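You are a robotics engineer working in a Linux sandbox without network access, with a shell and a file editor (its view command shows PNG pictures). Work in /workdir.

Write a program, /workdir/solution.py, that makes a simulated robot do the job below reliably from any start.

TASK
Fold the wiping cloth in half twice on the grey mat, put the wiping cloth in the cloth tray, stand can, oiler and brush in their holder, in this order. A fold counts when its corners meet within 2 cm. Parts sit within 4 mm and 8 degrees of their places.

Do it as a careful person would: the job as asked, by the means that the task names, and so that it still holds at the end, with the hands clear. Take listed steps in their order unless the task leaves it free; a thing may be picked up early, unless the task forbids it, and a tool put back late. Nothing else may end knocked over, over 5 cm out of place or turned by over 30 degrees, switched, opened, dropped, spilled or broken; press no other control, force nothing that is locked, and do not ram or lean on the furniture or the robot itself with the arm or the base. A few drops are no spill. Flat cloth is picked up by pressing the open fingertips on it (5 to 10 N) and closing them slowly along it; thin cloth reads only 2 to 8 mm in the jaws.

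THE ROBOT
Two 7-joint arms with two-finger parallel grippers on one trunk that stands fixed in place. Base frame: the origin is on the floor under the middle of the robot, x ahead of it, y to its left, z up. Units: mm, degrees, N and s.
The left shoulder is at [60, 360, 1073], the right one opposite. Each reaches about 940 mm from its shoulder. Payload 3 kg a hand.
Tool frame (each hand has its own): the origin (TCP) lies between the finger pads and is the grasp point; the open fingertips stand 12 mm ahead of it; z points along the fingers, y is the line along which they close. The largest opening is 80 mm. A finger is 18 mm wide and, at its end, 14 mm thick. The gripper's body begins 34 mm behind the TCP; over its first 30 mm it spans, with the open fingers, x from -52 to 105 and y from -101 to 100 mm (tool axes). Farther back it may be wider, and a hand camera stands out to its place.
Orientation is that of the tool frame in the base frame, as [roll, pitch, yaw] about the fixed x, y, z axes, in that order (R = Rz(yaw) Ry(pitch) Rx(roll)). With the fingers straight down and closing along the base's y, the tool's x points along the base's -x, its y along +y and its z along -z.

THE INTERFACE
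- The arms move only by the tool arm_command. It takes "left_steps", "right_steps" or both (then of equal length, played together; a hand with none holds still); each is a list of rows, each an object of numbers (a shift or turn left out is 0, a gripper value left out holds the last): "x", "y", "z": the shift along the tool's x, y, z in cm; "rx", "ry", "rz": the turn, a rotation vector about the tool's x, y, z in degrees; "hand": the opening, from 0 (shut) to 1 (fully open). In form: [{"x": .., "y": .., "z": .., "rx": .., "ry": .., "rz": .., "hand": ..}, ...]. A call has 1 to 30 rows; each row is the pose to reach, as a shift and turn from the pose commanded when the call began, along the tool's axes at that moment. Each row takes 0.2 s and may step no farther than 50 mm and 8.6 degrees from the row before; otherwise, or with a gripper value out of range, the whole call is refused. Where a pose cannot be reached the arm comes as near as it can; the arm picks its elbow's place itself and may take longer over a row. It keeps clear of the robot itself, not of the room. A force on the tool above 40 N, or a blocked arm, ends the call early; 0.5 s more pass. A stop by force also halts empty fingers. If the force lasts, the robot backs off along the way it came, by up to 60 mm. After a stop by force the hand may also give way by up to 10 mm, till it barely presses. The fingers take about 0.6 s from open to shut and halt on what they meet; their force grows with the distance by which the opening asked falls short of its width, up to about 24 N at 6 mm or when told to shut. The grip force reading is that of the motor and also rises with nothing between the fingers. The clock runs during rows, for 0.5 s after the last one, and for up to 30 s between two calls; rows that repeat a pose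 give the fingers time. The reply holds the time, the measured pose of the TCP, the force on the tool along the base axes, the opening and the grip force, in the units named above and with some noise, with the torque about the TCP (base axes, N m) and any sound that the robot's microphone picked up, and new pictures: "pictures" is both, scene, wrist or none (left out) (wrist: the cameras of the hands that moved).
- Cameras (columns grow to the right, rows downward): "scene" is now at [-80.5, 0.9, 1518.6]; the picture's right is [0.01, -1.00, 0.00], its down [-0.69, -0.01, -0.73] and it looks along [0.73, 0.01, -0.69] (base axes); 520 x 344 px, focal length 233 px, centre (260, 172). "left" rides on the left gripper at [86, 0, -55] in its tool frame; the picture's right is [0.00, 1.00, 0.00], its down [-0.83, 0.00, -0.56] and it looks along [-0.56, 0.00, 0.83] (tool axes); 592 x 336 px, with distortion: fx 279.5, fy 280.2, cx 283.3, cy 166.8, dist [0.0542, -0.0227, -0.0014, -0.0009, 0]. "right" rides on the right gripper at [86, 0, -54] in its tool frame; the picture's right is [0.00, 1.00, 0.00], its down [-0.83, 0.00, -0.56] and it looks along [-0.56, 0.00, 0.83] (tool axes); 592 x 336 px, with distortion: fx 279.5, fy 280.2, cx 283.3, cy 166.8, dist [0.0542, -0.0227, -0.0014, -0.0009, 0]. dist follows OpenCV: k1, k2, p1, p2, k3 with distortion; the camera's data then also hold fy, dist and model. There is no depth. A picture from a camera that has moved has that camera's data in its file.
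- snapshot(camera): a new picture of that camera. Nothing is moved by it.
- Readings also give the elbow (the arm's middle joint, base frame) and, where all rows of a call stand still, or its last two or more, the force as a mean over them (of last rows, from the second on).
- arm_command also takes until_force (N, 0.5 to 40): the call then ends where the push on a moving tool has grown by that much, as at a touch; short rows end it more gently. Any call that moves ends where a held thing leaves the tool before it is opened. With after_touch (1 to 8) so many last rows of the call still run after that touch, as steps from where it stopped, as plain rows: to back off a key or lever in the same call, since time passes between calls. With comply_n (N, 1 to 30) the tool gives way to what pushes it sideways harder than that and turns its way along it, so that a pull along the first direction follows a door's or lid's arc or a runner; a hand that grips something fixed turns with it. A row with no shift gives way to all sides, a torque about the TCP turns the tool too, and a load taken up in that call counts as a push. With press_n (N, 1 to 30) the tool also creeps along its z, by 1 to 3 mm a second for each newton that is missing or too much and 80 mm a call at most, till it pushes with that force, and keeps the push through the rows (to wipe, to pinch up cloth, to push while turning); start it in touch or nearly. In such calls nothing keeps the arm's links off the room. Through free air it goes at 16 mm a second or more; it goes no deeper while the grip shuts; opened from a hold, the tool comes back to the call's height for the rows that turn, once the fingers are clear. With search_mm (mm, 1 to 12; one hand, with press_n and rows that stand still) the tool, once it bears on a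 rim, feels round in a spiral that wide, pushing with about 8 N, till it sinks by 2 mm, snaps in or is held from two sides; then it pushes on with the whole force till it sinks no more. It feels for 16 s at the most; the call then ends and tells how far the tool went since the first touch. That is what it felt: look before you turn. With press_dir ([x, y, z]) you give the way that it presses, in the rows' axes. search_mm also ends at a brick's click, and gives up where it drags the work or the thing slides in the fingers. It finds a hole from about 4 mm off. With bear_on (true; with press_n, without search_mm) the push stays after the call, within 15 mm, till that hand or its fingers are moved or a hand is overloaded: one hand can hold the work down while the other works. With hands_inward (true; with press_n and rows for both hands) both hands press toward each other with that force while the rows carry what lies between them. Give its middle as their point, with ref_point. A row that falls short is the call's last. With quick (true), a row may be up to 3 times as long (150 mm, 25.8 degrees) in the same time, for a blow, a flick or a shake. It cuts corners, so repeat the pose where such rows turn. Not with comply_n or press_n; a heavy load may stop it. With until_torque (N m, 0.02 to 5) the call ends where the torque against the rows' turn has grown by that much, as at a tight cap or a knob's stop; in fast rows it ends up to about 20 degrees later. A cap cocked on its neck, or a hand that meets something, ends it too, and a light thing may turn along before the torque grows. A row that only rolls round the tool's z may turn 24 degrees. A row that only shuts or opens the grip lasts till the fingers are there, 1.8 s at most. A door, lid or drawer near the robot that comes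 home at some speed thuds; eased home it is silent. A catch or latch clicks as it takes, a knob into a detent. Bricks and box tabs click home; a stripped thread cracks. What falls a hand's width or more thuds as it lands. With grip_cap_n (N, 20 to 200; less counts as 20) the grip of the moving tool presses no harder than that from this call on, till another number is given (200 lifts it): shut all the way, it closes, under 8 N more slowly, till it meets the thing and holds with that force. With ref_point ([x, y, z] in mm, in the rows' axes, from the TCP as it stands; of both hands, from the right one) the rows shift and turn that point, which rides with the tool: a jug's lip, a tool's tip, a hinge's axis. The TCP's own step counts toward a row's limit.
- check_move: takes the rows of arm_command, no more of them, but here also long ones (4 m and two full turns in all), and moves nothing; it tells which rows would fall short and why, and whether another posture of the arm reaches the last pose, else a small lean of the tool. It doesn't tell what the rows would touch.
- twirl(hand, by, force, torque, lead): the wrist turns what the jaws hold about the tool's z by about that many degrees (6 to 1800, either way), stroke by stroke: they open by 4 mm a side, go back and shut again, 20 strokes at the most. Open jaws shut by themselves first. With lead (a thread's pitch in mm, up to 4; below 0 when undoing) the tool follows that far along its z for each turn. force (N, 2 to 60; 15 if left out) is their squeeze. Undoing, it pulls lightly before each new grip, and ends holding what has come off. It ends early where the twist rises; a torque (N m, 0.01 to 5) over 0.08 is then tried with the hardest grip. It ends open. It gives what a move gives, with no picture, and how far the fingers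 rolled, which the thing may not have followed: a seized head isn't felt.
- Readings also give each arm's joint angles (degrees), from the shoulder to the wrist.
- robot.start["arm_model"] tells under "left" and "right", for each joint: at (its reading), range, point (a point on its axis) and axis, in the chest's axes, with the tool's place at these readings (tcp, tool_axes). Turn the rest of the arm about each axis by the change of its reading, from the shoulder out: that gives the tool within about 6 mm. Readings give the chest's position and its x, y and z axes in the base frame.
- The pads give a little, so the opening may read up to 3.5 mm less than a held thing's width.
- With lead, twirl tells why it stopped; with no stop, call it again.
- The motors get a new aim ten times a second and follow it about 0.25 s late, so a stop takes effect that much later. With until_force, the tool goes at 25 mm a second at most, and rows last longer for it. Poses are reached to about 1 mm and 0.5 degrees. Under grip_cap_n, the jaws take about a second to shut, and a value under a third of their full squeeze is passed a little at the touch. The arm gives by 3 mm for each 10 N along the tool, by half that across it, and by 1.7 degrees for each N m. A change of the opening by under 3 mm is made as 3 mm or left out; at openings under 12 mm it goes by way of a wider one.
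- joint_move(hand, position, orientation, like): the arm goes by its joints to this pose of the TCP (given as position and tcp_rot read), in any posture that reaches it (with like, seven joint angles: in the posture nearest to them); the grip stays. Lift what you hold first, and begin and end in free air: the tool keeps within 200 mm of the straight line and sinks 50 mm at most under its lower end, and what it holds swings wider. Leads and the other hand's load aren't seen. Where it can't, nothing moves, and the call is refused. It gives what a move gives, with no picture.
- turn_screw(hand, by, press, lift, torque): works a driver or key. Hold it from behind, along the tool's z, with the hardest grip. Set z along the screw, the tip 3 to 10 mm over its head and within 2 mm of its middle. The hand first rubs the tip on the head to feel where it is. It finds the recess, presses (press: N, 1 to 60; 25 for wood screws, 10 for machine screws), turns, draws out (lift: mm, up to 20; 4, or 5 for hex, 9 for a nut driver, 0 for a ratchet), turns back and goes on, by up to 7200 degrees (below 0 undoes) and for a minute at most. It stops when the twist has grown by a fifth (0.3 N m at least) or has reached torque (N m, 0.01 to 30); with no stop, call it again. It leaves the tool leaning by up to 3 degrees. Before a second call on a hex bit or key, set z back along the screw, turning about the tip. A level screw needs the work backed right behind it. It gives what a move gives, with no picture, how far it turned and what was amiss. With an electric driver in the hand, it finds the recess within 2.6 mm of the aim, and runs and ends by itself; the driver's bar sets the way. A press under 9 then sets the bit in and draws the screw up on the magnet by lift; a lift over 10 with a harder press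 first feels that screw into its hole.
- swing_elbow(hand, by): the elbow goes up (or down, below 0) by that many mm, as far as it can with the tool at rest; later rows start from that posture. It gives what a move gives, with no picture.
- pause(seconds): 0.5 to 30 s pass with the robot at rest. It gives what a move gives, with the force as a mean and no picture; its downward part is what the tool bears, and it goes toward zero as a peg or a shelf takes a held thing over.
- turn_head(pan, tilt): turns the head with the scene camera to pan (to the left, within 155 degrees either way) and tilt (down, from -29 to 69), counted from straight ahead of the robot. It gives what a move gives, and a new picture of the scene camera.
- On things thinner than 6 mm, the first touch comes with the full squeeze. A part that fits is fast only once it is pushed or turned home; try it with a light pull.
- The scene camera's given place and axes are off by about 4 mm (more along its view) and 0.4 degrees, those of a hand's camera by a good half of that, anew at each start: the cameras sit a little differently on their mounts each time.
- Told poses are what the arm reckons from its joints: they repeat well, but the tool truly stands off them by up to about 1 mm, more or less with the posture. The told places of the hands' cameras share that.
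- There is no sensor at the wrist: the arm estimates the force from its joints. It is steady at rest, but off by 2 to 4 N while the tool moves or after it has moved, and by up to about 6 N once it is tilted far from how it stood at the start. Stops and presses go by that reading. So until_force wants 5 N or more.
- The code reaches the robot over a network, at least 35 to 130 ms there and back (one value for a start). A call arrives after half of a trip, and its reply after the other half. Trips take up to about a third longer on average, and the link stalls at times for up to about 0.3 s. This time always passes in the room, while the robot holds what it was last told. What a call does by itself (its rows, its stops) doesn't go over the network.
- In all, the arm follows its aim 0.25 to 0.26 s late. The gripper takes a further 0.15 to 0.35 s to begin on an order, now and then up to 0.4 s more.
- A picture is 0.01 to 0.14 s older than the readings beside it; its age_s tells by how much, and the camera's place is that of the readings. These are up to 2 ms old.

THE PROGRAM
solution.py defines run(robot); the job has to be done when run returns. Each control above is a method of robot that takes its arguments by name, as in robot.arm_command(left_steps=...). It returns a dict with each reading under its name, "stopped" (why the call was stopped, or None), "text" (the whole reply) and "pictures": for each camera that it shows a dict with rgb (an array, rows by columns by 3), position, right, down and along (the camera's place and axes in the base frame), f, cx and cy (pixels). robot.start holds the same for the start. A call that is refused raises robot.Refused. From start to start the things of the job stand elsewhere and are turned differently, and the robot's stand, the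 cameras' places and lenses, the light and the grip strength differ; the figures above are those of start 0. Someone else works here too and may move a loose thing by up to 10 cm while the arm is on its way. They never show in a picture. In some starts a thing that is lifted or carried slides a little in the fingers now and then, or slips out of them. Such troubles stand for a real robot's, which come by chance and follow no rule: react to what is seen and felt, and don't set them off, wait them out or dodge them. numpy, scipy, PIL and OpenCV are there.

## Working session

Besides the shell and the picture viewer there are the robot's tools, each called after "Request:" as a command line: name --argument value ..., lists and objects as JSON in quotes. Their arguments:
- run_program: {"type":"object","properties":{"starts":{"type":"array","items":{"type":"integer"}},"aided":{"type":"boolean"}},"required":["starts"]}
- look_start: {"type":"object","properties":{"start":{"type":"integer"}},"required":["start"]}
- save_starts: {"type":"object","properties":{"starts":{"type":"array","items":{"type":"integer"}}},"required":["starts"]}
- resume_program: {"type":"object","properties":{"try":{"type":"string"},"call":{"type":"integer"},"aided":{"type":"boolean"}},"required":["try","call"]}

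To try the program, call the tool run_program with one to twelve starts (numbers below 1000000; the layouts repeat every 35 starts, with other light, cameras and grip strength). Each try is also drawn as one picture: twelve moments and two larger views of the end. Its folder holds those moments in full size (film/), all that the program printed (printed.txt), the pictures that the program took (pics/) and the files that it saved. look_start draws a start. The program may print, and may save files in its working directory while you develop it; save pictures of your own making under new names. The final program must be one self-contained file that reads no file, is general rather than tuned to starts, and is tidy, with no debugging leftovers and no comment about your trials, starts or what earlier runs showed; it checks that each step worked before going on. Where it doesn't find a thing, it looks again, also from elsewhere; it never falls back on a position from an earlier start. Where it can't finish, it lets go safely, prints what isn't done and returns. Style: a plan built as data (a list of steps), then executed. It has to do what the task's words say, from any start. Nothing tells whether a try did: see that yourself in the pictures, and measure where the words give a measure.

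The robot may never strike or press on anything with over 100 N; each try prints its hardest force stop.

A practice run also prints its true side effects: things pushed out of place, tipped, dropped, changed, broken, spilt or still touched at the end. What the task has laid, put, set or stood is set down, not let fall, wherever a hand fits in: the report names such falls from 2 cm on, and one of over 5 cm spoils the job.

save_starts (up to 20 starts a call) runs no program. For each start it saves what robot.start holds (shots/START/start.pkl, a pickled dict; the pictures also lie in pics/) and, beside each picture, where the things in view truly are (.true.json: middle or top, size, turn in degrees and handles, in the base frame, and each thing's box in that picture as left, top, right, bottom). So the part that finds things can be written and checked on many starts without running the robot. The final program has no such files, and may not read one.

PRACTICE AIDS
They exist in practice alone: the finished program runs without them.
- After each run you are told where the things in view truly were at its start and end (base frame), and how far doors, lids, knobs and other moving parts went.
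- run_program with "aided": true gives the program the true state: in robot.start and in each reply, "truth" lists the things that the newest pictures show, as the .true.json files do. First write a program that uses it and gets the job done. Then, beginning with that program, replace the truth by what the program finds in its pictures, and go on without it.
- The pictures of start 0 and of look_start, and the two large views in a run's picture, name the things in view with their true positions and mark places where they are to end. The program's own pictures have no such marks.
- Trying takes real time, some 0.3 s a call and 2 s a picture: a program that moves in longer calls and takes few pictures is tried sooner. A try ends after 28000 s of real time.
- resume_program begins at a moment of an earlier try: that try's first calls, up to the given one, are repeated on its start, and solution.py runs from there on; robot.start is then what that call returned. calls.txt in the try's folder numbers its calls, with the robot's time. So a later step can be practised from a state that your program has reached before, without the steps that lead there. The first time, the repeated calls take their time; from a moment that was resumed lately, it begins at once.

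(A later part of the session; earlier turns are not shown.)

View /workdir/pics/m.png

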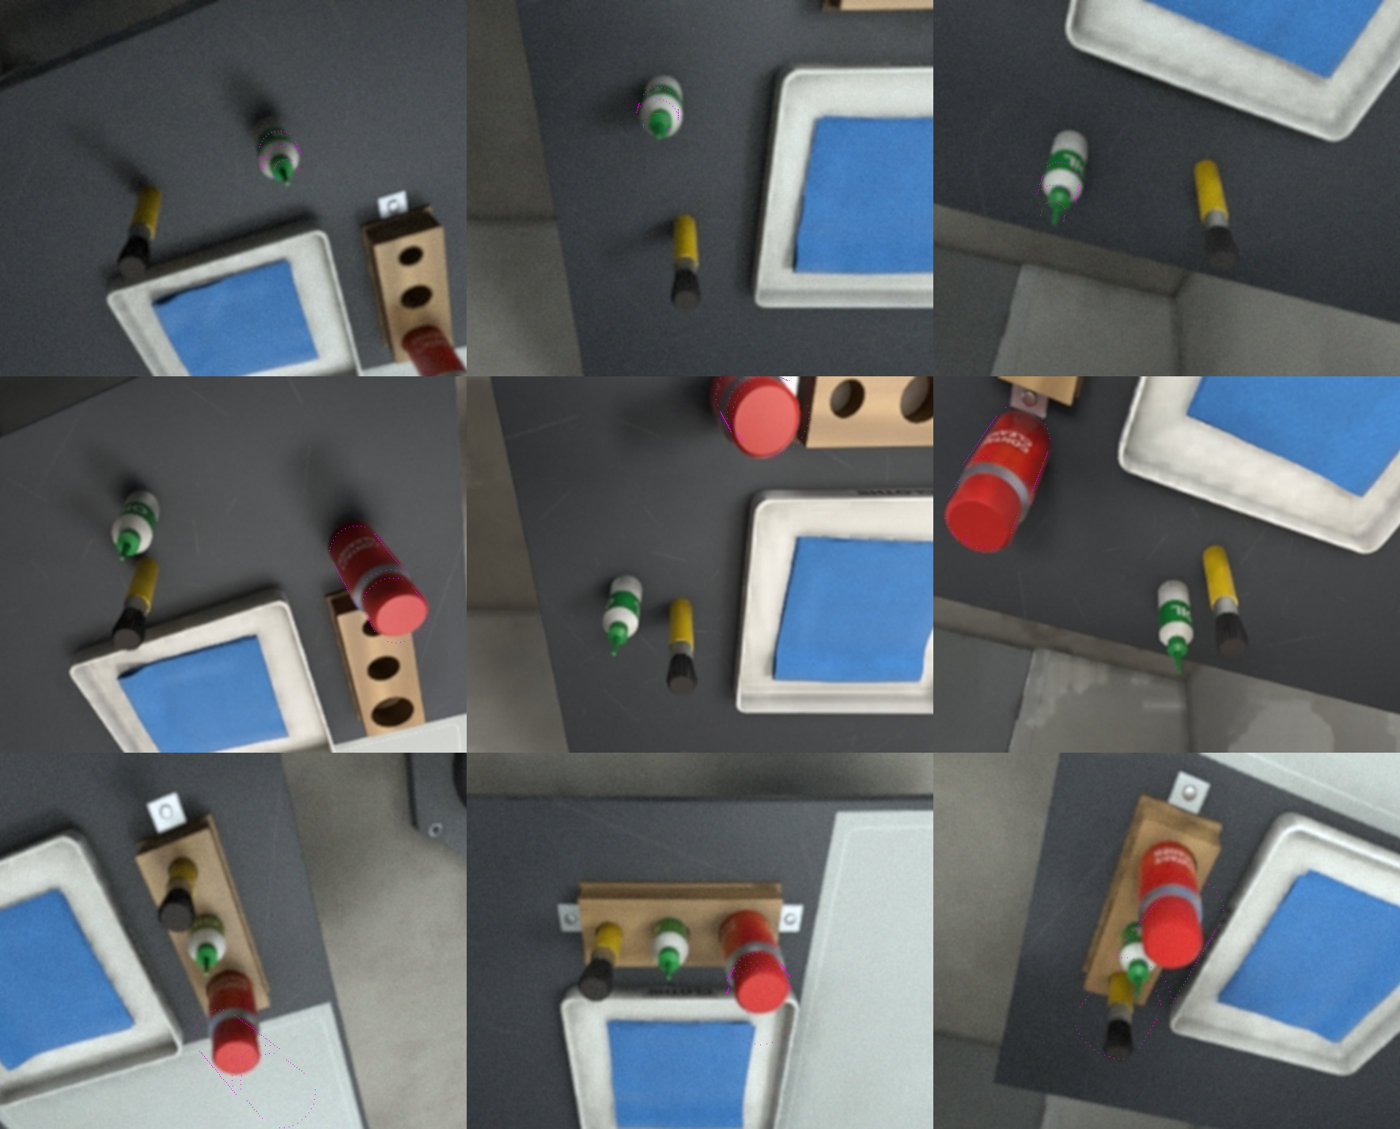

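```bash
cd /workdir; wc -l src/*.py; cat dev/mk2.sh; cat src/a_base.py src/b_arms.py
```

```text
   75 src/a_base.py
  116 src/b_arms.py
  161 src/c_vision.py
  129 src/d_tools.py
  184 src/e_job.py
  258 src/f_cloth.py
  261 src/g_stand.py
   53 src/h_plan.py
 1237 total
#!/bin/bash
cd /workdir/src; cat [a-h]_*.py > ../solution.py; cd ../dev; for f in "$@"; do cat $f >> ../solution.py; done
mkdir -p /tmp/pf; cd /tmp/pf; python -m pyflakes /workdir/solution.py 2>&1 | grep -v "No module"; python -c "
import runpy; g=runpy.run_path('/workdir/solution.py'); print('ok',g['run'].__name__)"
"""Fold the wiping cloth twice, put it in its tray, stand can, oiler and brush in their holder.

Lengths are in mm, angles in degrees, places in the robot's base frame.
"""
import itertools
import re
from dataclasses import dataclass

import cv2
import numpy as np
from scipy.ndimage import gaussian_filter1d, map_coordinates
from scipy.optimize import least_squares
from scipy.spatial.transform import Rotation

HANDS = ("left", "right")
SIDE = {"left": 1, "right": -1}
UP = np.array([0.0, 0.0, 1.0])
FINGERS_DOWN = np.diag([-1.0, 1.0, -1.0])
FULL_OPENING = 80.0
FINGER_WIDTH = 18.0
TIP = 12.0  # the fingertips stand this far ahead of the TCP


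class Failed(Exception):
    """A step did not work."""


class Slipped(Failed):
    """A carried tool left the fingers."""


# ---------------------------------------------------------------- geometry

def vec(*values):
    return np.array(values, float)


def norm(v):
    return np.linalg.norm(v, axis=-1)


def unit(v):
    return v / norm(v)[..., None]


def heading(v):
    return np.degrees(np.arctan2(v[1], v[0]))


def towards(angle):
    return vec(np.cos(np.radians(angle)), np.sin(np.radians(angle)))


def at_height(xy, z):
    xy = np.asarray(xy, float)[..., :2]
    return np.concatenate([xy, np.broadcast_to(z, xy.shape[:-1])[..., None]], axis=-1)


def pose(xy, z, yaw=0.0, lean=0.0, roll=0.0):
    """A hand pose. At yaw 0 the hand's camera is on the robot's side and the jaws close along y;
    lean tips the hand toward its camera, roll swings the fingertips to its left."""
    return vec(xy[0], xy[1], z, yaw, lean, roll)


def tool_axes(p):
    return Rotation.from_euler("ZYX", [p[3], -p[4], p[5]], degrees=True).as_matrix() @ FINGERS_DOWN


def shifted(p, by):
    return p + np.r_[by, np.zeros(6 - len(by))]


def raised(p, by):
    return shifted(p, by * UP)


# ---------------------------------------------------------------- moving the arms

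def in_steps(goals, step, turn):
    """The poses after the first, with more put between so that no step is too long."""
    result = []
    for a, b in zip(goals, goals[1:]):
        count = max(norm((b - a)[:, :3]).max() / step, abs(b - a)[:, 3:].sum(-1).max() / turn)
        result.extend(np.linspace(a, b, max(1, int(np.ceil(count - 0.04))) + 1)[1:])
    return result


class Arms:
    """Moves the hands along straight lines between poses and keeps the newest readings."""

    def __init__(self, robot):
        self.robot = robot
        self.readings = dict(robot.start)
        self.carrying = None  # the hand that carries a tool
        self.aim = {h: pose((0, 0), 0) for h in HANDS}  # the pose that each hand was last told
        self.aim = {h: self.where(h) for h in HANDS}
        chest = vec(*robot.start["chest position"])
        self.shoulder = {h: chest + robot.start["arm_model"][h]["point"][0] for h in HANDS}

    def where(self, hand):
        rotation = Rotation.from_euler("xyz", self.readings[hand + "_tcp_rot"], degrees=True).as_matrix()
        yaw, pitch, roll = Rotation.from_matrix(rotation @ FINGERS_DOWN).as_euler("ZYX", degrees=True)
        yaw += 360 * round((self.aim[hand][3] - yaw) / 360)
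        return vec(*self.readings[hand + "_position"], yaw, -pitch, roll)

    def opening(self, hand):
        return self.readings[hand + "_opening"]

    def grip_force(self, hand):
        return self.readings[hand + "_grasp_force"]

    def reaches(self, hand, p):
        """Whether the wrist is within the arm's length and its last joint within its range."""
        along = tool_axes(p)[:, 2]
        arm = p[:3] - 210 * along - self.shoulder[hand]
        wrist = arm - 88 * unit(arm - (arm @ along) * along)
        return norm(wrist) < 702 and -105 < (heading(arm) - p[3]) * SIDE[hand] < 190

    def row(self, hand, goal, opening):
        inverse = tool_axes(self.aim[hand]).T
        shift = inverse @ (goal[:3] - self.aim[hand][:3]) / 10
        turn = Rotation.from_matrix(inverse @ tool_axes(goal)).as_rotvec(degrees=True)
        row = dict(zip(("x", "y", "z", "rx", "ry", "rz"), map(float, [*shift, *turn])))
        if opening is not None:
            row["hand"] = float(np.clip(opening / FULL_OPENING, 0, 1))
        return row

    def command(self, goals, openings, **options):
        """One arm_command. Returns how many rows ran and why it stopped, or None."""
        reply = self.robot.arm_command(**{h + "_steps": [self.row(h, *row) for row in zip(poses, openings)]
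                                          for h, poses in goals.items()}, **options)
        self.readings.update(reply)
        stop, short = reply["stopped"], "out of reach" in reply["text"]
        at_row = re.search(r"row (\d+)", reply["text"] if short else stop or "")
        done = int(np.clip(int(at_row.group(1)), 1, len(openings))) if at_row else len(openings)
        for hand, poses in goals.items():
            self.aim[hand] = poses[done - 1].copy()
            miss = self.where(hand) - self.aim[hand]
            self.aim[hand] += miss * (1 if stop or short or options or norm(miss[:3]) > 2 else 0.3)
        if self.carrying and self.opening(self.carrying) < 3:
            raise Slipped("it slipped out of the fingers")
        if short:
            raise Failed("a pose is out of the arm's reach")
        return done, stop

    def move(self, paths, opening=None, step=40.0, turn=7.5, rest=0, **options):
        """Takes each hand through its poses, all in step. Returns True where a guarded move
        (until_force) ended at a touch; any other stop by force fails."""
        hands = list(paths)
        goals = np.stack([np.atleast_2d(paths[h]) for h in hands], axis=1)
        goals = [*goals, *[goals[-1]] * rest]
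        while goals:
            goals = in_steps([np.array([self.aim[h] for h in hands]), *goals], step, turn)
            size = int(np.ceil(len(goals) / np.ceil(len(goals) / 30)))
            done, stop = self.command(dict(zip(hands, np.stack(goals[:size], axis=1))), [opening] * size, **options)
            goals = goals[done:]
            if stop and "left the tool" not in stop:
                if "until_force" in options:
                    return True
                raise Failed(f"the arm was stopped ({stop})")
        return False

    def lift(self, hands, by, **options):
        return self.move({h: raised(self.aim[h], by) for h in hands}, **options)

    def swing(self, hand, goal, posture):
        """Takes a hand through free air by its joints, to end with them as near to posture as may be.
        Where no way is found, it tries again from nearer the goal."""
        turn = Rotation.from_matrix(tool_axes(goal)).as_euler("xyz", degrees=True).tolist()
        for _ in range(6):
            try:
                reply = self.robot.joint_move(hand=hand, position=goal[:3].tolist(), orientation=turn, like=list(posture))
            except self.robot.Refused:
                self.move({hand: shifted(self.aim[hand], (goal - self.aim[hand])[:3] / 4 + 15 * UP)})
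                continue
            self.readings.update(reply)
            self.aim[hand] = goal.copy()
            if not reply["stopped"] and norm(self.where(hand)[:3] - goal[:3]) < 4:
                return
            self.aim[hand] = self.where(hand)
            if reply["stopped"]:
                break
        raise Failed("the arm finds no way to its next posture")

    def jaws(self, hands, openings, **options):
        """Runs the jaws through the openings with the hands at rest."""
        openings = list(openings)
        while openings:
            done, stop = self.command({h: [self.aim[h]] * len(openings) for h in hands}, openings, **options)
            openings = openings[done:] if stop and "left the tool" in stop else []
```

```bash
cd /workdir; cat src/d_tools.py src/e_job.py
```

```text
# ---------------------------------------------------------------- the three tools

@dataclass(frozen=True)
class Tool:
    """A round tool that stands on its foot. Its place is a pair: the foot's middle and the axis."""
    name: str
    profile: tuple  # (height, radius) from the foot up
    bands: tuple    # (from, to, colour); the first band has the colour that marks the tool
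    grip: float     # height at which the fingers take it
    hole: float     # radius of its hole in the holder

    @property
    def length(self):
        return self.profile[-1][0]

    @property
    def colour(self):
        return self.bands[0][2]

    def radius(self, height):
        return np.interp(height, *zip(*self.profile))

    def surface(self, foot, axis=UP):
        heights = np.linspace(0, self.length, 14)[:, None, None]
        a = unit(np.cross(axis, vec(1, 0, 0) if abs(axis[0]) < 0.7 else vec(0, 1, 0)))
        rim = arc(0, 1, a, np.cross(axis, a), np.linspace(0, 2 * np.pi, 12, endpoint=False))[0]
        return (foot + heights * axis + self.radius(heights) * rim).reshape(-1, 3)

    def outline(self, foot, axis, camera):
        """The borders of its marking colour as seen from a camera."""
        side = unit(np.cross(axis, camera - foot))
        near = np.cross(side, axis)
        distance, level = (camera - foot) @ near, (camera - foot) @ axis
        parts = []
        for low, high, colour in self.bands:
            if colour != self.colour:
                continue
            radius = self.radius((low + high) / 2)
            graze = min(radius / distance, 0.9)
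            for sign in (-1, 1):
                out = graze * near + sign * np.sqrt(1 - graze ** 2) * side
                parts.append(line(foot + (low + 3) * axis + radius * out, foot + (high - 3) * axis + radius * out,
                                  out, int(high - low) // 3))
            for height, sign in ((low, -1), (high, 1)):
                face_shows = not 4 < height < self.length - 4 and sign * (level - height) > 0
                if sign < 0 or high == self.bands[0][1] or high > self.length - 4:
                    parts.append(arc(foot + height * axis, radius, -near if face_shows else near, side,
                                     np.linspace(-1, 1, 13), sign * axis))
        return np.hstack(parts)

    def likeness(self, views, feet, axes):
        """For many places at once: how well the colours in the views fit the tool standing there."""
        total = 0
        for view in views:
            side = unit(np.cross(axes, view.frame()[0] - feet))[:, None]
            near = np.cross(side, axes[:, None])
            marked = view.mask(self.colour)
            for low, high, colour in self.bands:
                heights = np.linspace(low + 3, high - 3, max(2, int(high - low) // 15))[:, None]
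                middle, radius = feet[:, None] + heights * axes[:, None], self.radius(heights)
                mask = marked if colour == self.colour else (view.mask(colour) - marked) / 2
                for sign in (-1, 1):
                    score = np.nan_to_num(view.sample(mask, middle + radius * (0.8 * near + sign * 0.6 * side)))
                    score -= np.nan_to_num(view.sample(marked, middle + sign * (radius + 4) * side)) / 2
                    total = total + score.sum(1) / (2 * len(views))
        return total / sum(max(2, int(high - low) // 15) * (1 if colour == self.colour else 0.5)
                           for low, high, colour in self.bands)


CAN = Tool("can", ((0, 20), (89, 20), (96, 17.3), (125, 17.3)),
           ((3, 89, "red"), (89, 96, "light"), (96, 123, "red")), 110, 21)
OILER = Tool("oiler", ((0, 14), (60, 14), (70, 8), (82, 8), (85, 2.5), (104, 1)),
             ((29.5, 59.5, "green"), (0, 29, "light"), (60, 69, "light"), (70, 82, "green")), 83, 15)
BRUSH = Tool("brush", ((0, 9.7), (70, 9.7), (71, 8.5), (88, 8.5), (110, 11), (118, 10)),
             ((0.5, 69.6, "yellow"), (88, 118, "black")), 89, 11)
TOOLS = (CAN, OILER, BRUSH)


def fit_tool(tool, views, foot, axis, spread, reaches=(8, 4, 2)):
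    """Refines a tool's place. spread: how far its grip point may be off along x, y, z, and its tilt."""
    def place(v):
        turned = Rotation.from_rotvec(v[3:], degrees=True).apply(axis)
        return v[:3] - tool.grip * turned, turned

    values, share = fit_outline(views, lambda v, camera: {tool.colour: tool.outline(*place(v), camera)},
                                np.r_[foot + tool.grip * axis, 0, 0, 0], vec(*spread, spread[3], spread[3]), reaches)
    return (*place(values), share)


def search_tool(tool, views, region):
    """Looks for a tool in any posture whose marking colour shows at some of the region's points."""
    votes = sum(np.nan_to_num(v.sample(v.mask(tool.colour), region)) > 0.5 for v in views)
    if votes.max() < 2:
        return None
    spots = region[votes >= max(2, np.percentile(votes[votes >= 2], 70))]
    spots = spots[np.linspace(0, len(spots) - 1, 250).astype(int)]
    postures = np.array([UP] + [np.r_[towards(a) * np.cos(e), np.sin(e)]
                                for e in np.radians([-20, 0, 20, 40, 65]) for a in range(0, 360, 12)])
    axes = np.tile(postures, (len(spots), 1))
    feet = np.repeat(spots, len(postures), axis=0) - np.mean(tool.bands[0][:2]) * axes
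    best = tool.likeness(views, feet, axes).argmax()
    foot, axis, share = fit_tool(tool, views, feet[best], axes[best], (20, 20, 20, 20), (10, 7, 4, 2))
    return (foot, axis) if share > 0.5 and tool.likeness(views, foot[None], axis[None])[0] > 0.35 else None


# The hand as boxes in its tool frame: (x from, to, half width in y, z from, to).
HAND_BOXES = ((-21, 21, 102, -100, -34), (-53, 0, 18, -82, -46), (20, 70, 10, -95, -55),
              (66, 106, 18, -75, -36), (-60, 60, 60, -230, -95))


def finger_boxes(opening):
    return (-9, 9, opening / 2 + 14, -8, TIP), (-11, 11, opening / 2 + 26, -34, -8)


def room(p, opening, points):
    """The least distance from the points to the hand at a pose; with no opening, to its body alone."""
    local = (points - p[:3]) @ tool_axes(p)
    least = np.inf
    for x0, x1, half, z0, z1 in HAND_BOXES + (finger_boxes(opening) if opening else ()):
        outside = np.maximum(vec(x0, -half, z0) - local, local - vec(x1, half, z1))
        least = min(least, norm(np.maximum(outside, 0)).min())
    return least


def lowest(p, boxes):
    corners = [c for x0, x1, half, z0, z1 in boxes for c in itertools.product((x0, x1), (-half, half), (z0, z1))]
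    return p[2] + (np.array(corners) @ tool_axes(p)[2]).min()


# ---------------------------------------------------------------- what is known of the bench

BENCH_HEIGHT = 740.0  # the usual height of a bench; the hands' cameras measure it
MAT_SIZE = (404.0, 430.0)
TRAY_SIZE, TRAY_HEIGHT = (220.0, 220.0), 30.0
HOLDER_SIZE, HOLDER_HEIGHT, HOLE_DEPTH = (60.0, 160.0), 36.0, 30.0
CLEAR = 165.0  # a TCP this far over the bench passes over everything on it
HIGH = 230.0   # from this far up an arm may swing by its joints
ELBOW_UP = (0, -2, 0, 127, 0, 55, 0)  # joint angles
CAMERA = vec(86, 0, -55)  # a hand's camera in its tool frame ...
SIGHT = vec(-0.415, 0, 0.91)  # ... and the middle of what it sees past the fingers
MOUNT_SPREAD = (1.0, 1.0, 1.0, 0.1, 0.1, 0.1)


@dataclass
class Patch:
    """A level rectangle."""
    centre: np.ndarray
    angle: float
    size: tuple

    def spot(self, x, y):
        return self.centre + x * towards(self.angle) + y * towards(self.angle + 90)

    def local(self, points):
        return (points[..., :2] - self.centre) @ np.transpose([towards(self.angle), towards(self.angle + 90)])

    def margin(self, points):
        """How far inside the points are; below zero outside."""
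        return (vec(*self.size) / 2 - abs(self.local(points))).min(-1)

    def block(self, top):
        return at_height([self.spot(x, y) for x in np.arange(-0.5, 0.51, 0.1) * self.size[0]
                          for y in np.arange(-0.5, 0.51, 0.05) * self.size[1]], top)


class Job:
    """The robot and what it has found so far."""

    def __init__(self, robot):
        self.robot = robot
        self.arms = Arms(robot)
        self.mounts = {h: np.zeros(6) for h in HANDS}
        self.z = BENCH_HEIGHT
        self.mat = self.tray = self.holder = self.cloth = None
        self.front = None  # its centre is where the mat's right side would meet the bench's front edge
        self.holes = {}   # tool: middle of its hole
        self.places = {}  # tool: (foot, axis)
        self.homes = []   # where tools have stood on the bench

    def scene(self, pan, tilt):
        return View(self.robot.turn_head(pan=pan, tilt=tilt)["pictures"]["scene"])

    def picture(self, hand):
        return View(self.robot.snapshot(camera=hand)["pictures"][hand], self.mounts[hand])

    def travel(self, goals, opening=None, rest=0):
        """Takes hands up, across and down to their goals."""
        paths = {}
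        for hand, goal in goals.items():
            here = self.arms.aim[hand]
            paths[hand] = [raised(p, max(0, self.z + CLEAR - p[2])) for p in (here, goal)] + [goal]
        self.arms.move(paths, opening, rest=rest)

    def park(self, *hands):
        """Takes hands out of the way and their elbows back up."""
        arms = self.arms
        for hand in hands:
            goal = pose(arms.shoulder[hand][:2] + (390, 70 * SIDE[hand]), self.z + 310)
            if norm(goal - arms.aim[hand]) > 5:
                if arms.aim[hand][2] < self.z + HIGH - 5:
                    self.travel({hand: goal})
                arms.swing(hand, goal, ELBOW_UP)

    def look(self, hand, target, yaw, lean, distance):
        """A picture of a point from that distance, or from as near to that pose as the arm reaches."""
        goal = pose((0, 0), 0, yaw, lean)
        goal[:3] = target - tool_axes(goal) @ (CAMERA + distance * SIGHT)
        goal[2] = max(goal[2], self.z + CLEAR)
        back = unit(self.arms.shoulder[hand][:2] - goal[:2])
        for pull in range(0, 400, 10):
            if self.arms.reaches(hand, shifted(goal, pull * back)):
                self.travel({hand: shifted(goal, pull * back)}, rest=2)
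                return self.picture(hand)
        raise Failed("no pose to look from")


# ---------------------------------------------------------------- steps: the survey

def survey_bench(job):
    """Rough places of mat, tray and holder from the head's camera."""
    job.park(*HANDS)
    wanted = {"mat": ("light", MAT_SIZE, 0, 6), "tray": ("light", TRAY_SIZE, TRAY_HEIGHT, 5),
              "holder": ("wood", HOLDER_SIZE, HOLDER_HEIGHT - 6, 5)}
    for pan, tilt in ((0, 45), (-20, 50), (20, 50)):
        view = job.scene(pan, tilt)
        for name, (colour, size, height, step) in list(wanted.items()):
            angles = np.arange(-42, 43, 6)
            centre, k, contrast = search_outline(view, view.mask(colour), [rectangle(0, size, a) for a in angles],
                                                 job.z + height, (750, 0), 360, step)
            if contrast > 0.25:
                setattr(job, name, Patch(centre, angles[k], size))
                del wanted[name]
        if not wanted:
            return
    raise Failed("cannot see the " + " or the ".join(wanted))


def measure_mat(job):
    """Measures the mat from several sides, and with it the bench's height and the left camera's mount."""
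    mat = job.mat
    views = [job.look("left", at_height(mat.spot(x, y), job.z), mat.angle + yaw, lean, distance)
             for x, y, yaw, lean, distance in ((-40, 0, 0, -10, 450), (-130, -130, 50, 10, 330), (-130, -130, 0, 20, 330),
                                               (-150, -100, -165, -20, 350), (-60, -80, -90, 0, 380))]
    values, share = fit_outline(views, lambda v, _: {"light": rectangle(v[:3], v[4:6], v[3])},
                                np.r_[mat.centre, job.z, mat.angle, mat.size, np.zeros(6)],
                                np.r_[[30] * 6, MOUNT_SPREAD], (36, 20, 8, 4, 2), with_mount=True)
    if share < 0.6:
        raise Failed("cannot make out the mat's edges")
    job.mat, job.z = Patch(values[:2], values[3], tuple(values[4:6])), values[2]
    job.mounts["left"][:] = values[-6:]


def measure_holder(job):
    """Measures the holes from several sides, and with them the right camera's mount."""
    top = job.z + HOLDER_HEIGHT
    job.park("left")
    first = job.look("right", at_height(job.holder.centre, top), 0, -5, 300)
    found = [search_outline(first, -np.log(first.rgb[..., 0] + 10), [flat_circle(0, t.hole)], top,
                            job.holder.centre, 100, 1) for t in TOOLS]
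    holes = np.array([centre for centre, _, _ in found])
    views = [first] + [job.look("right", at_height(holes.mean(0), top), yaw, lean, distance)
                       for yaw, lean, distance in ((-60, 10, 250), (0, 20, 220), (90, 20, 220), (170, -20, 230))]

    def rims(v, _):
        return {"shade": np.hstack([flat_circle(np.r_[v[2 * i:2 * i + 2], v[6]], t.hole) for i, t in enumerate(TOOLS)])}

    values, share = fit_outline(views, rims, np.r_[holes.ravel(), top, np.zeros(6)],
                                np.r_[[30] * 6, 0.5, MOUNT_SPREAD], (7, 4, 2), with_mount=True)
    if share < 0.7:
        raise Failed("cannot make out the holder's holes")
    holes = values[:6].reshape(3, 2)
    job.holes = dict(zip(TOOLS, at_height(holes, values[6])))
    job.holder = Patch(0.53 * holes[0] + 0.47 * holes[2], heading(holes[0] - holes[2]) - 90, HOLDER_SIZE)
    job.mounts["right"][:] = values[-6:]


def measure_tray(job):
    """Finds the tray's rim and fits those of its sides that stand out against the bare bench."""
    rim = job.z + TRAY_HEIGHT
    for yaw in (0, 50, -50):
        view = job.look("right", at_height(job.tray.centre, rim), yaw, -10, 420)
        angles = np.arange(-44, 45, 2)
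        centre, k, contrast = search_outline(view, view.mask("light"), [rectangle(0, TRAY_SIZE, a) for a in angles],
                                             rim, job.tray.centre, 130, 3)
        if contrast > 0.3:
            clear = job.mat.margin(rectangle(at_height(centre, rim), TRAY_SIZE, angles[k])[0]) < -35
            values, _ = fit_outline([view], lambda v, _: {"light": rectangle(at_height(v, rim), TRAY_SIZE, v[2])[:, clear]},
                                    np.r_[centre, angles[k]], vec(30, 30, 10), (26, 8, 3))
            job.tray = Patch(values[:2], values[2], TRAY_SIZE)
            return
    raise Failed("cannot make out the tray")


def feel_front_edge(job):
    """Touches the bench's front edge with the left fingertips."""
    arms, mat = job.arms, job.mat

    def before_mat(gap, height):
        return {"left": pose(mat.spot(-mat.size[0] / 2 - gap, 0), job.z + height, mat.angle)}

    job.park("right")
    for gap in (40, 70, 100):
        job.travel(before_mat(gap, 25), 0)
        if not arms.move(before_mat(gap, 0), step=5, until_force=5):
            if not arms.move(before_mat(0, 0), step=2.5, until_force=5):
                break
            edge = mat.local(arms.where("left"))[0] + FINGER_WIDTH / 2
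            job.front = Patch(mat.spot(edge, -mat.size[1] / 2), mat.angle, (0, 0))
            arms.move(before_mat(gap, 0))
            return
    raise Failed("the fingertips do not meet the edge")
```

```bash
cd /workdir; cat src/g_stand.py src/h_plan.py
```

```text
# ---------------------------------------------------------------- steps: the tools

def obstacles(job, tool):
    others = [t.surface(*place) for t, place in job.places.items() if t is not tool]
    return np.vstack([job.tray.block(job.z + TRAY_HEIGHT + 4), job.holder.block(job.z + HOLDER_HEIGHT), *others])


def upright(axis):
    return axis[2] > np.cos(np.radians(6))


def in_its_hole(job, tool):
    foot, axis = job.places[tool]
    return axis[2] > np.cos(np.radians(8)) and norm(foot - job.holes[tool] + HOLE_DEPTH * UP) < 8


def glance(job, tool, pan):
    """Where on the bench the head's camera sees most of the tool's colour."""
    job.park("right")
    view = job.scene(pan, 48)
    spots = at_height(floor_grid(job.holder.spot(120, 0), 330, 5).reshape(-1, 2), job.z + 35)
    return spots[np.nan_to_num(view.sample(cv2.blur(view.mask(tool.colour), (3, 3)), spots)).argmax()]


def find_tools(job, wanted):
    """Looks over the loose tools from three sides until each of the wanted ones is seen."""
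    missing = list(wanted)
    for attempt in range(6):
        known = attempt == 0 and all(t in job.places for t in missing)
        spots = [job.places[t][0] if known else glance(job, t, -20 + 15 * (attempt % 2)) for t in missing[:1]]
        spots += [job.places[t][0] for t in missing[1:] if t in job.places]
        target = at_height(np.mean(spots, axis=0), job.z + 45)
        views = [job.look("right", target, yaw + 25 * (attempt % 3), lean, 360)
                 for yaw, lean in ((70, 0), (0, 0), (-70, 10))]
        region = np.vstack([at_height(floor_grid(target, 260, 6).reshape(-1, 2), job.z + h) for h in range(8, 130, 7)])
        for tool in list(missing):
            place = search_tool(tool, views, region)
            if place is None:
                continue
            if upright(place[1]) and max(job.holder.margin(place[0]), job.tray.margin(place[0])) < 0:
                place = fit_tool(tool, views, at_height(place[0], job.z), UP, (20, 20, 0.1, 0.01), (4, 2))[:2]
                job.homes.append(place[0])
            job.places[tool] = place
            missing.remove(tool)
        if not missing:
            return
    if wanted[0] in missing:
        raise Failed(f"cannot find the {wanted[0].name}")


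def still_there(job, tool):
    """Checks the tool's place in a new picture from where the hand is, and refines it."""
    view = job.picture("right")
    foot, axis = job.places[tool]
    new_foot, new_axis, share = fit_tool(tool, [view], foot, axis, (5, 5, 0.05, 0.01), (6, 3, 1.5))
    if share < 0.45 or norm(new_foot - foot) > 5:
        return False
    job.places[tool] = new_foot, new_axis
    return True


def wide_opening(tool):
    return 2 * tool.radius(tool.grip - 3) + 20


def choose_grip(job, tool):
    """The reachable grip on a standing tool that leaves the most room round the hand."""
    point = job.places[tool][0] + tool.grip * UP
    points = obstacles(job, tool)
    grips = [pose(point, point[2], yaw, lean) for yaw in range(-90, 181, 15) for lean in (10, 20, 30)]
    grips = [p for p in grips if job.arms.reaches("right", p) and job.arms.reaches("right", raised(p, 140))]
    best = max(grips, default=None,
               key=lambda p: min(room(p, wide_opening(tool), points), 18) - abs(p[3] - 30) / 40 - abs(p[4] - 20) / 4)
    if best is None or room(best, wide_opening(tool), points) < 2:
        raise Failed(f"no room to grip the {tool.name}")
    return best


def close_on(job, tool, height):
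    arms = job.arms
    width = 2 * tool.radius(height - 3)
    arms.jaws(["right"], [*np.arange(arms.opening("right") - 4, width - 6, -4), 0, 0, 0])
    if abs(arms.opening("right") - width) > 6:
        arms.jaws(["right"], [wide_opening(tool)] * 3)
        return False
    arms.carrying = "right"
    return True


def release(job, tool):
    arms = job.arms
    arms.carrying = None
    held = arms.opening("right")
    arms.jaws(["right"], [held + 3.5, held + 3.5, held + 7, held + 11, held + 15, held + 15])
    arms.lift(["right"], tool.length - tool.grip + 40, step=12)


def pick_up(job, tool):
    """Grips the standing tool. False where it has moved meanwhile or the jaws miss it."""
    arms, grip = job.arms, choose_grip(job, tool)

    def over_it(height):
        return pose(job.places[tool][0], grip[2] + height, *grip[3:])

    job.travel({"right": over_it(tool.length - tool.grip + 25)}, wide_opening(tool), rest=2)
    if not still_there(job, tool) or arms.move({"right": over_it(3)}, step=10, until_force=8):
        return False
    arms.move({"right": over_it(0)}, rest=2)
    if not still_there(job, tool):
        return False
    arms.move({"right": over_it(0)})
    return close_on(job, tool, tool.grip)


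class Hold:
    """How a standing tool sits in the right hand."""

    def __init__(self, job, tool):
        self.job, self.tool = job, tool
        self.set(*job.places[tool])

    def set(self, foot, axis):
        hand = self.job.arms.where("right")
        self.foot, self.axis = (foot - hand[:3]) @ tool_axes(hand) * (1, 0, 1), axis @ tool_axes(hand)

    def check(self):
        """Takes in what a new picture shows of a slide or a turn in the fingers."""
        hand = self.job.arms.where("right")
        foot, axis = hand[:3] + tool_axes(hand) @ self.foot, tool_axes(hand) @ self.axis
        view = self.job.picture("right")
        fits = [fit_tool(self.tool, [view], foot - slide * axis, axis, (1, 1, 10, 3), (8, 4, 1.5)) for slide in (0, 10)]
        foot, axis, share = max(fits, key=lambda fit: fit[2])
        if share > 0.5:
            self.set(foot, axis)

    def pose(self, foot, yaw):
        """The hand's pose that has the tool upright with its foot at that point."""
        p = pose((0, 0), 0, yaw, np.degrees(np.arctan2(-self.axis[0], -self.axis[2])))
        return shifted(p, foot - tool_axes(p) @ self.foot)


def choose_route(job, hold, start, yaw):
    """A way for the tool's foot to the holder's free end: (point, yaw) pairs, low over the bare bench
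    where there is room, and the yaw at the hole."""
    tool, hole = hold.tool, job.holes[hold.tool]
    points = obstacles(job, tool)
    end_yaw = max(range(-60, 151, 15), key=lambda a: -abs(a - yaw) / 30 + min(
        room(hold.pose(hole - HOLE_DEPTH * UP, a), wide_opening(tool), points), 14))

    def merit(route):
        knots = [np.array([[*foot, a, 0, 0]]) for foot, a in [*route, (hole + 8 * UP, end_yaw)]]
        least, over_tray, length = 14, 0, 0
        for *foot, a, _, _ in (k[0] for k in in_steps(knots, 12, 12)):
            beside = points[points[:, 2] > foot[2] - 4]
            least = min(least, room(hold.pose(vec(*foot), a), wide_opening(tool) - 18, points),
                        norm(beside[:, :2] - foot[:2]).min(initial=99) - tool.radius(0))
            over_tray += job.tray.margin(vec(*foot)) > -tool.radius(0)
            length += 1
        return 10 * least - length - 2 * over_tray - (route[0][0][2] - job.z) / 8

    routes = []
    for height, side, (x, y) in itertools.product((10, 48, 140), (0, -30, 30), ((0, 0), (0, 45), (0, -45), (-45, 0))):
        z = max(job.z + height, start[2] + 10)
        gate = job.holder.spot(side, -job.holder.size[1] / 2 - tool.radius(0) - 22)
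        via = (start[:2] + gate) / 2 + (x, y)
        routes.append([(at_height(start, z), yaw), (at_height(via, z), yaw), (at_height(gate, z), (yaw + end_yaw) / 2),
                       (at_height(gate, max(z, hole[2] + 10)), end_yaw)])
    return max(routes, key=merit), end_yaw


def insert(job, hold, yaw):
    """Lowers the held tool into its hole until it stands on the bottom."""
    arms, hole = job.arms, job.holes[hold.tool]
    for _ in range(3):
        arms.move({"right": hold.pose(hole + 7 * UP, yaw)}, step=15, rest=2)
        hold.check()
        arms.move({"right": hold.pose(hole + 4 * UP, yaw)})
        bottom = hold.pose(hole - HOLE_DEPTH * UP, yaw)
        arms.move({"right": raised(bottom, -8)}, step=4, until_force=5)
        if arms.where("right")[2] > bottom[2] + 3:
            down = [float(c) for c in -UP @ tool_axes(bottom)]
            arms.jaws(["right"], [None] * 3, press_n=8, press_dir=down, search_mm=4)
        if arms.where("right")[2] < bottom[2] + 12:
            return
        arms.move({"right": pose(arms.where("right"), bottom[2] + HOLE_DEPTH + 7, *bottom[3:])}, step=10)
    raise Failed(f"the {hold.tool.name} does not go into its hole")


def carry_to_hole(job, tool):
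    arms, hold = job.arms, Hold(job, tool)
    route, yaw = choose_route(job, hold, job.places[tool][0], arms.where("right")[3])
    arms.move({"right": [hold.pose(*knot) for knot in route]}, step=15, turn=6, rest=2)
    hold.check()
    arms.move({"right": [hold.pose(*route[-1]), hold.pose(at_height(job.holes[tool], route[-1][0][2]), yaw)]}, step=15)
    insert(job, hold, yaw)
    release(job, tool)
    job.places[tool] = job.holes[tool] - HOLE_DEPTH * UP, UP


def choose_low_grip(job, tool):
    """A grip across a tool that has fallen over, and the lean at which the hand then holds it upright."""
    foot, axis = job.places[tool]
    tilt, opening = np.degrees(np.arccos(axis[2])), wide_opening(tool) - 6
    points, own, choices = obstacles(job, tool), tool.surface(foot, axis), []
    for half_turns, lean, back in itertools.product((-1, 0, 1, 2), range(-60, 61, 10), (0, 15, 30)):
        point = foot + (tool.grip - back) * axis
        p = pose(point, point[2], heading(axis) + 180 * half_turns, lean)
        p = raised(p, max(0, job.z + 2 - lowest(p, finger_boxes(opening))))
        standing = lean + (-tilt if half_turns % 2 else tilt)
        if (-82 <= standing <= 52 and lowest(p, HAND_BOXES) > job.z + 4 and room(p, None, own) > 2
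                and job.arms.reaches("right", p) and job.arms.reaches("right", raised(p, 150))):
            choices.append((min(room(p, opening, points), 8) - abs(standing) / 30 - back / 20, p, standing, back))
    if not choices:
        raise Failed(f"cannot get at the {tool.name} where it lies")
    return max(choices, key=lambda choice: choice[0])[1:]


def stand_up(job, tool):
    """Picks a fallen tool up and stands it on a free place where a tool stood before."""
    arms = job.arms
    grip, lean, back = choose_low_grip(job, tool)
    job.travel({"right": raised(grip, 45)}, wide_opening(tool) - 6)
    arms.move({"right": grip}, step=6, until_force=8)
    if not close_on(job, tool, tool.grip - back):
        return
    foot_in_hand = (job.places[tool][0] - arms.where("right")[:3]) @ tool_axes(grip)
    points, choices = obstacles(job, tool), []
    for home, yaw in itertools.product(job.homes, range(-90, 201, 15)):
        p = pose((0, 0), 0, yaw, lean)
        p = shifted(p, home - tool_axes(p) @ foot_in_hand)
        if arms.reaches("right", p) and arms.reaches("right", raised(p, 150)):
            free = min(room(p, wide_opening(tool), points), norm(points[:, :2] - home[:2]).min() - 25, 15)
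            choices.append((free - abs(yaw - grip[3]) / 40 - norm(home - grip[:3]) / 100, p))
    if not choices:
        raise Failed(f"no place to stand the {tool.name}")
    goal = max(choices, key=lambda choice: choice[0])[1]
    high = job.z + tool.grip + 150
    arms.move({"right": [raised(grip, 20), pose(grip, high - 50, *grip[3:]), pose(goal, high, *goal[3:]),
                         raised(goal, 12)]}, step=15, turn=5)
    arms.lift(["right"], -22, step=3, until_force=5)
    job.places[tool] = goal[:3] + tool_axes(goal) @ foot_in_hand, UP
    release(job, tool)


def stand_in_holder(job, tool):
    for _ in range(8):
        find_tools(job, TOOLS[TOOLS.index(tool):])
        if in_its_hole(job, tool):
            return
        try:
            if not upright(job.places[tool][1]):
                stand_up(job, tool)
            elif pick_up(job, tool):
                return carry_to_hole(job, tool)
        except Slipped:
            job.arms.carrying = None
            job.places[tool] = at_height(job.arms.where("right"), job.z), UP
    raise Failed(f"the {tool.name} keeps getting away")



# ---------------------------------------------------------------- the plan

def check_all(job):
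    """A last look at the cloth and the tools."""
    check_tray(job)
    find_tools(job, TOOLS)
    for tool in TOOLS:
        if tool not in job.places or not in_its_hole(job, tool):
            stand_in_holder(job, tool)


def withdraw(job):
    """Sets down whatever the hands still hold and takes them away."""
    arms = job.arms
    arms.carrying = None
    holding = [h for h in HANDS if arms.grip_force(h) > 2.5 and arms.opening(h) > 1.5]
    if holding:
        arms.lift(holding, job.z + 18 - min(arms.aim[h][2] for h in holding), step=4, until_force=5)
        arms.jaws(holding, [max(map(arms.opening, holding)) + 18] * 4)
    job.park(*HANDS)


PLAN = [
    ("survey the bench", survey_bench),
    ("measure the mat", measure_mat),
    ("measure the holder", measure_holder),
    ("feel the bench's front edge", feel_front_edge),
    ("square the cloth to the mat", slide_cloth, -97, [(163, 175, 0)]),
    ("fold the cloth in half", fold_by_middle, 176, 175),
    ("turn the cloth for the second fold", slide_cloth, 0, [(151, 175, 15), (162, 165, 75), (162, 135, 90), (129, LANE, 90)]),
    ("fold the cloth in half again", fold_by_end),
    ("put the cloth in the tray", put_in_tray),
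    *[(f"stand the {tool.name} in the holder", stand_in_holder, tool) for tool in TOOLS],
    ("check the result", check_all),
]


def run(robot):
    job = Job(robot)
    for number, (name, step, *details) in enumerate(PLAN):
        try:
            step(job, *details)
        except (Failed, robot.Refused) as trouble:
            print(f"Could not {name}: {trouble}.")
            print("Not done: " + "; ".join(rest[0] for rest in PLAN[number:]) + ".")
            break
    else:
        print("The cloth is folded and in its tray; can, oiler and brush stand in the holder.")
    try:
        withdraw(job)
    except (Failed, robot.Refused) as trouble:
        print(f"Could not take the hands away: {trouble}.")
```

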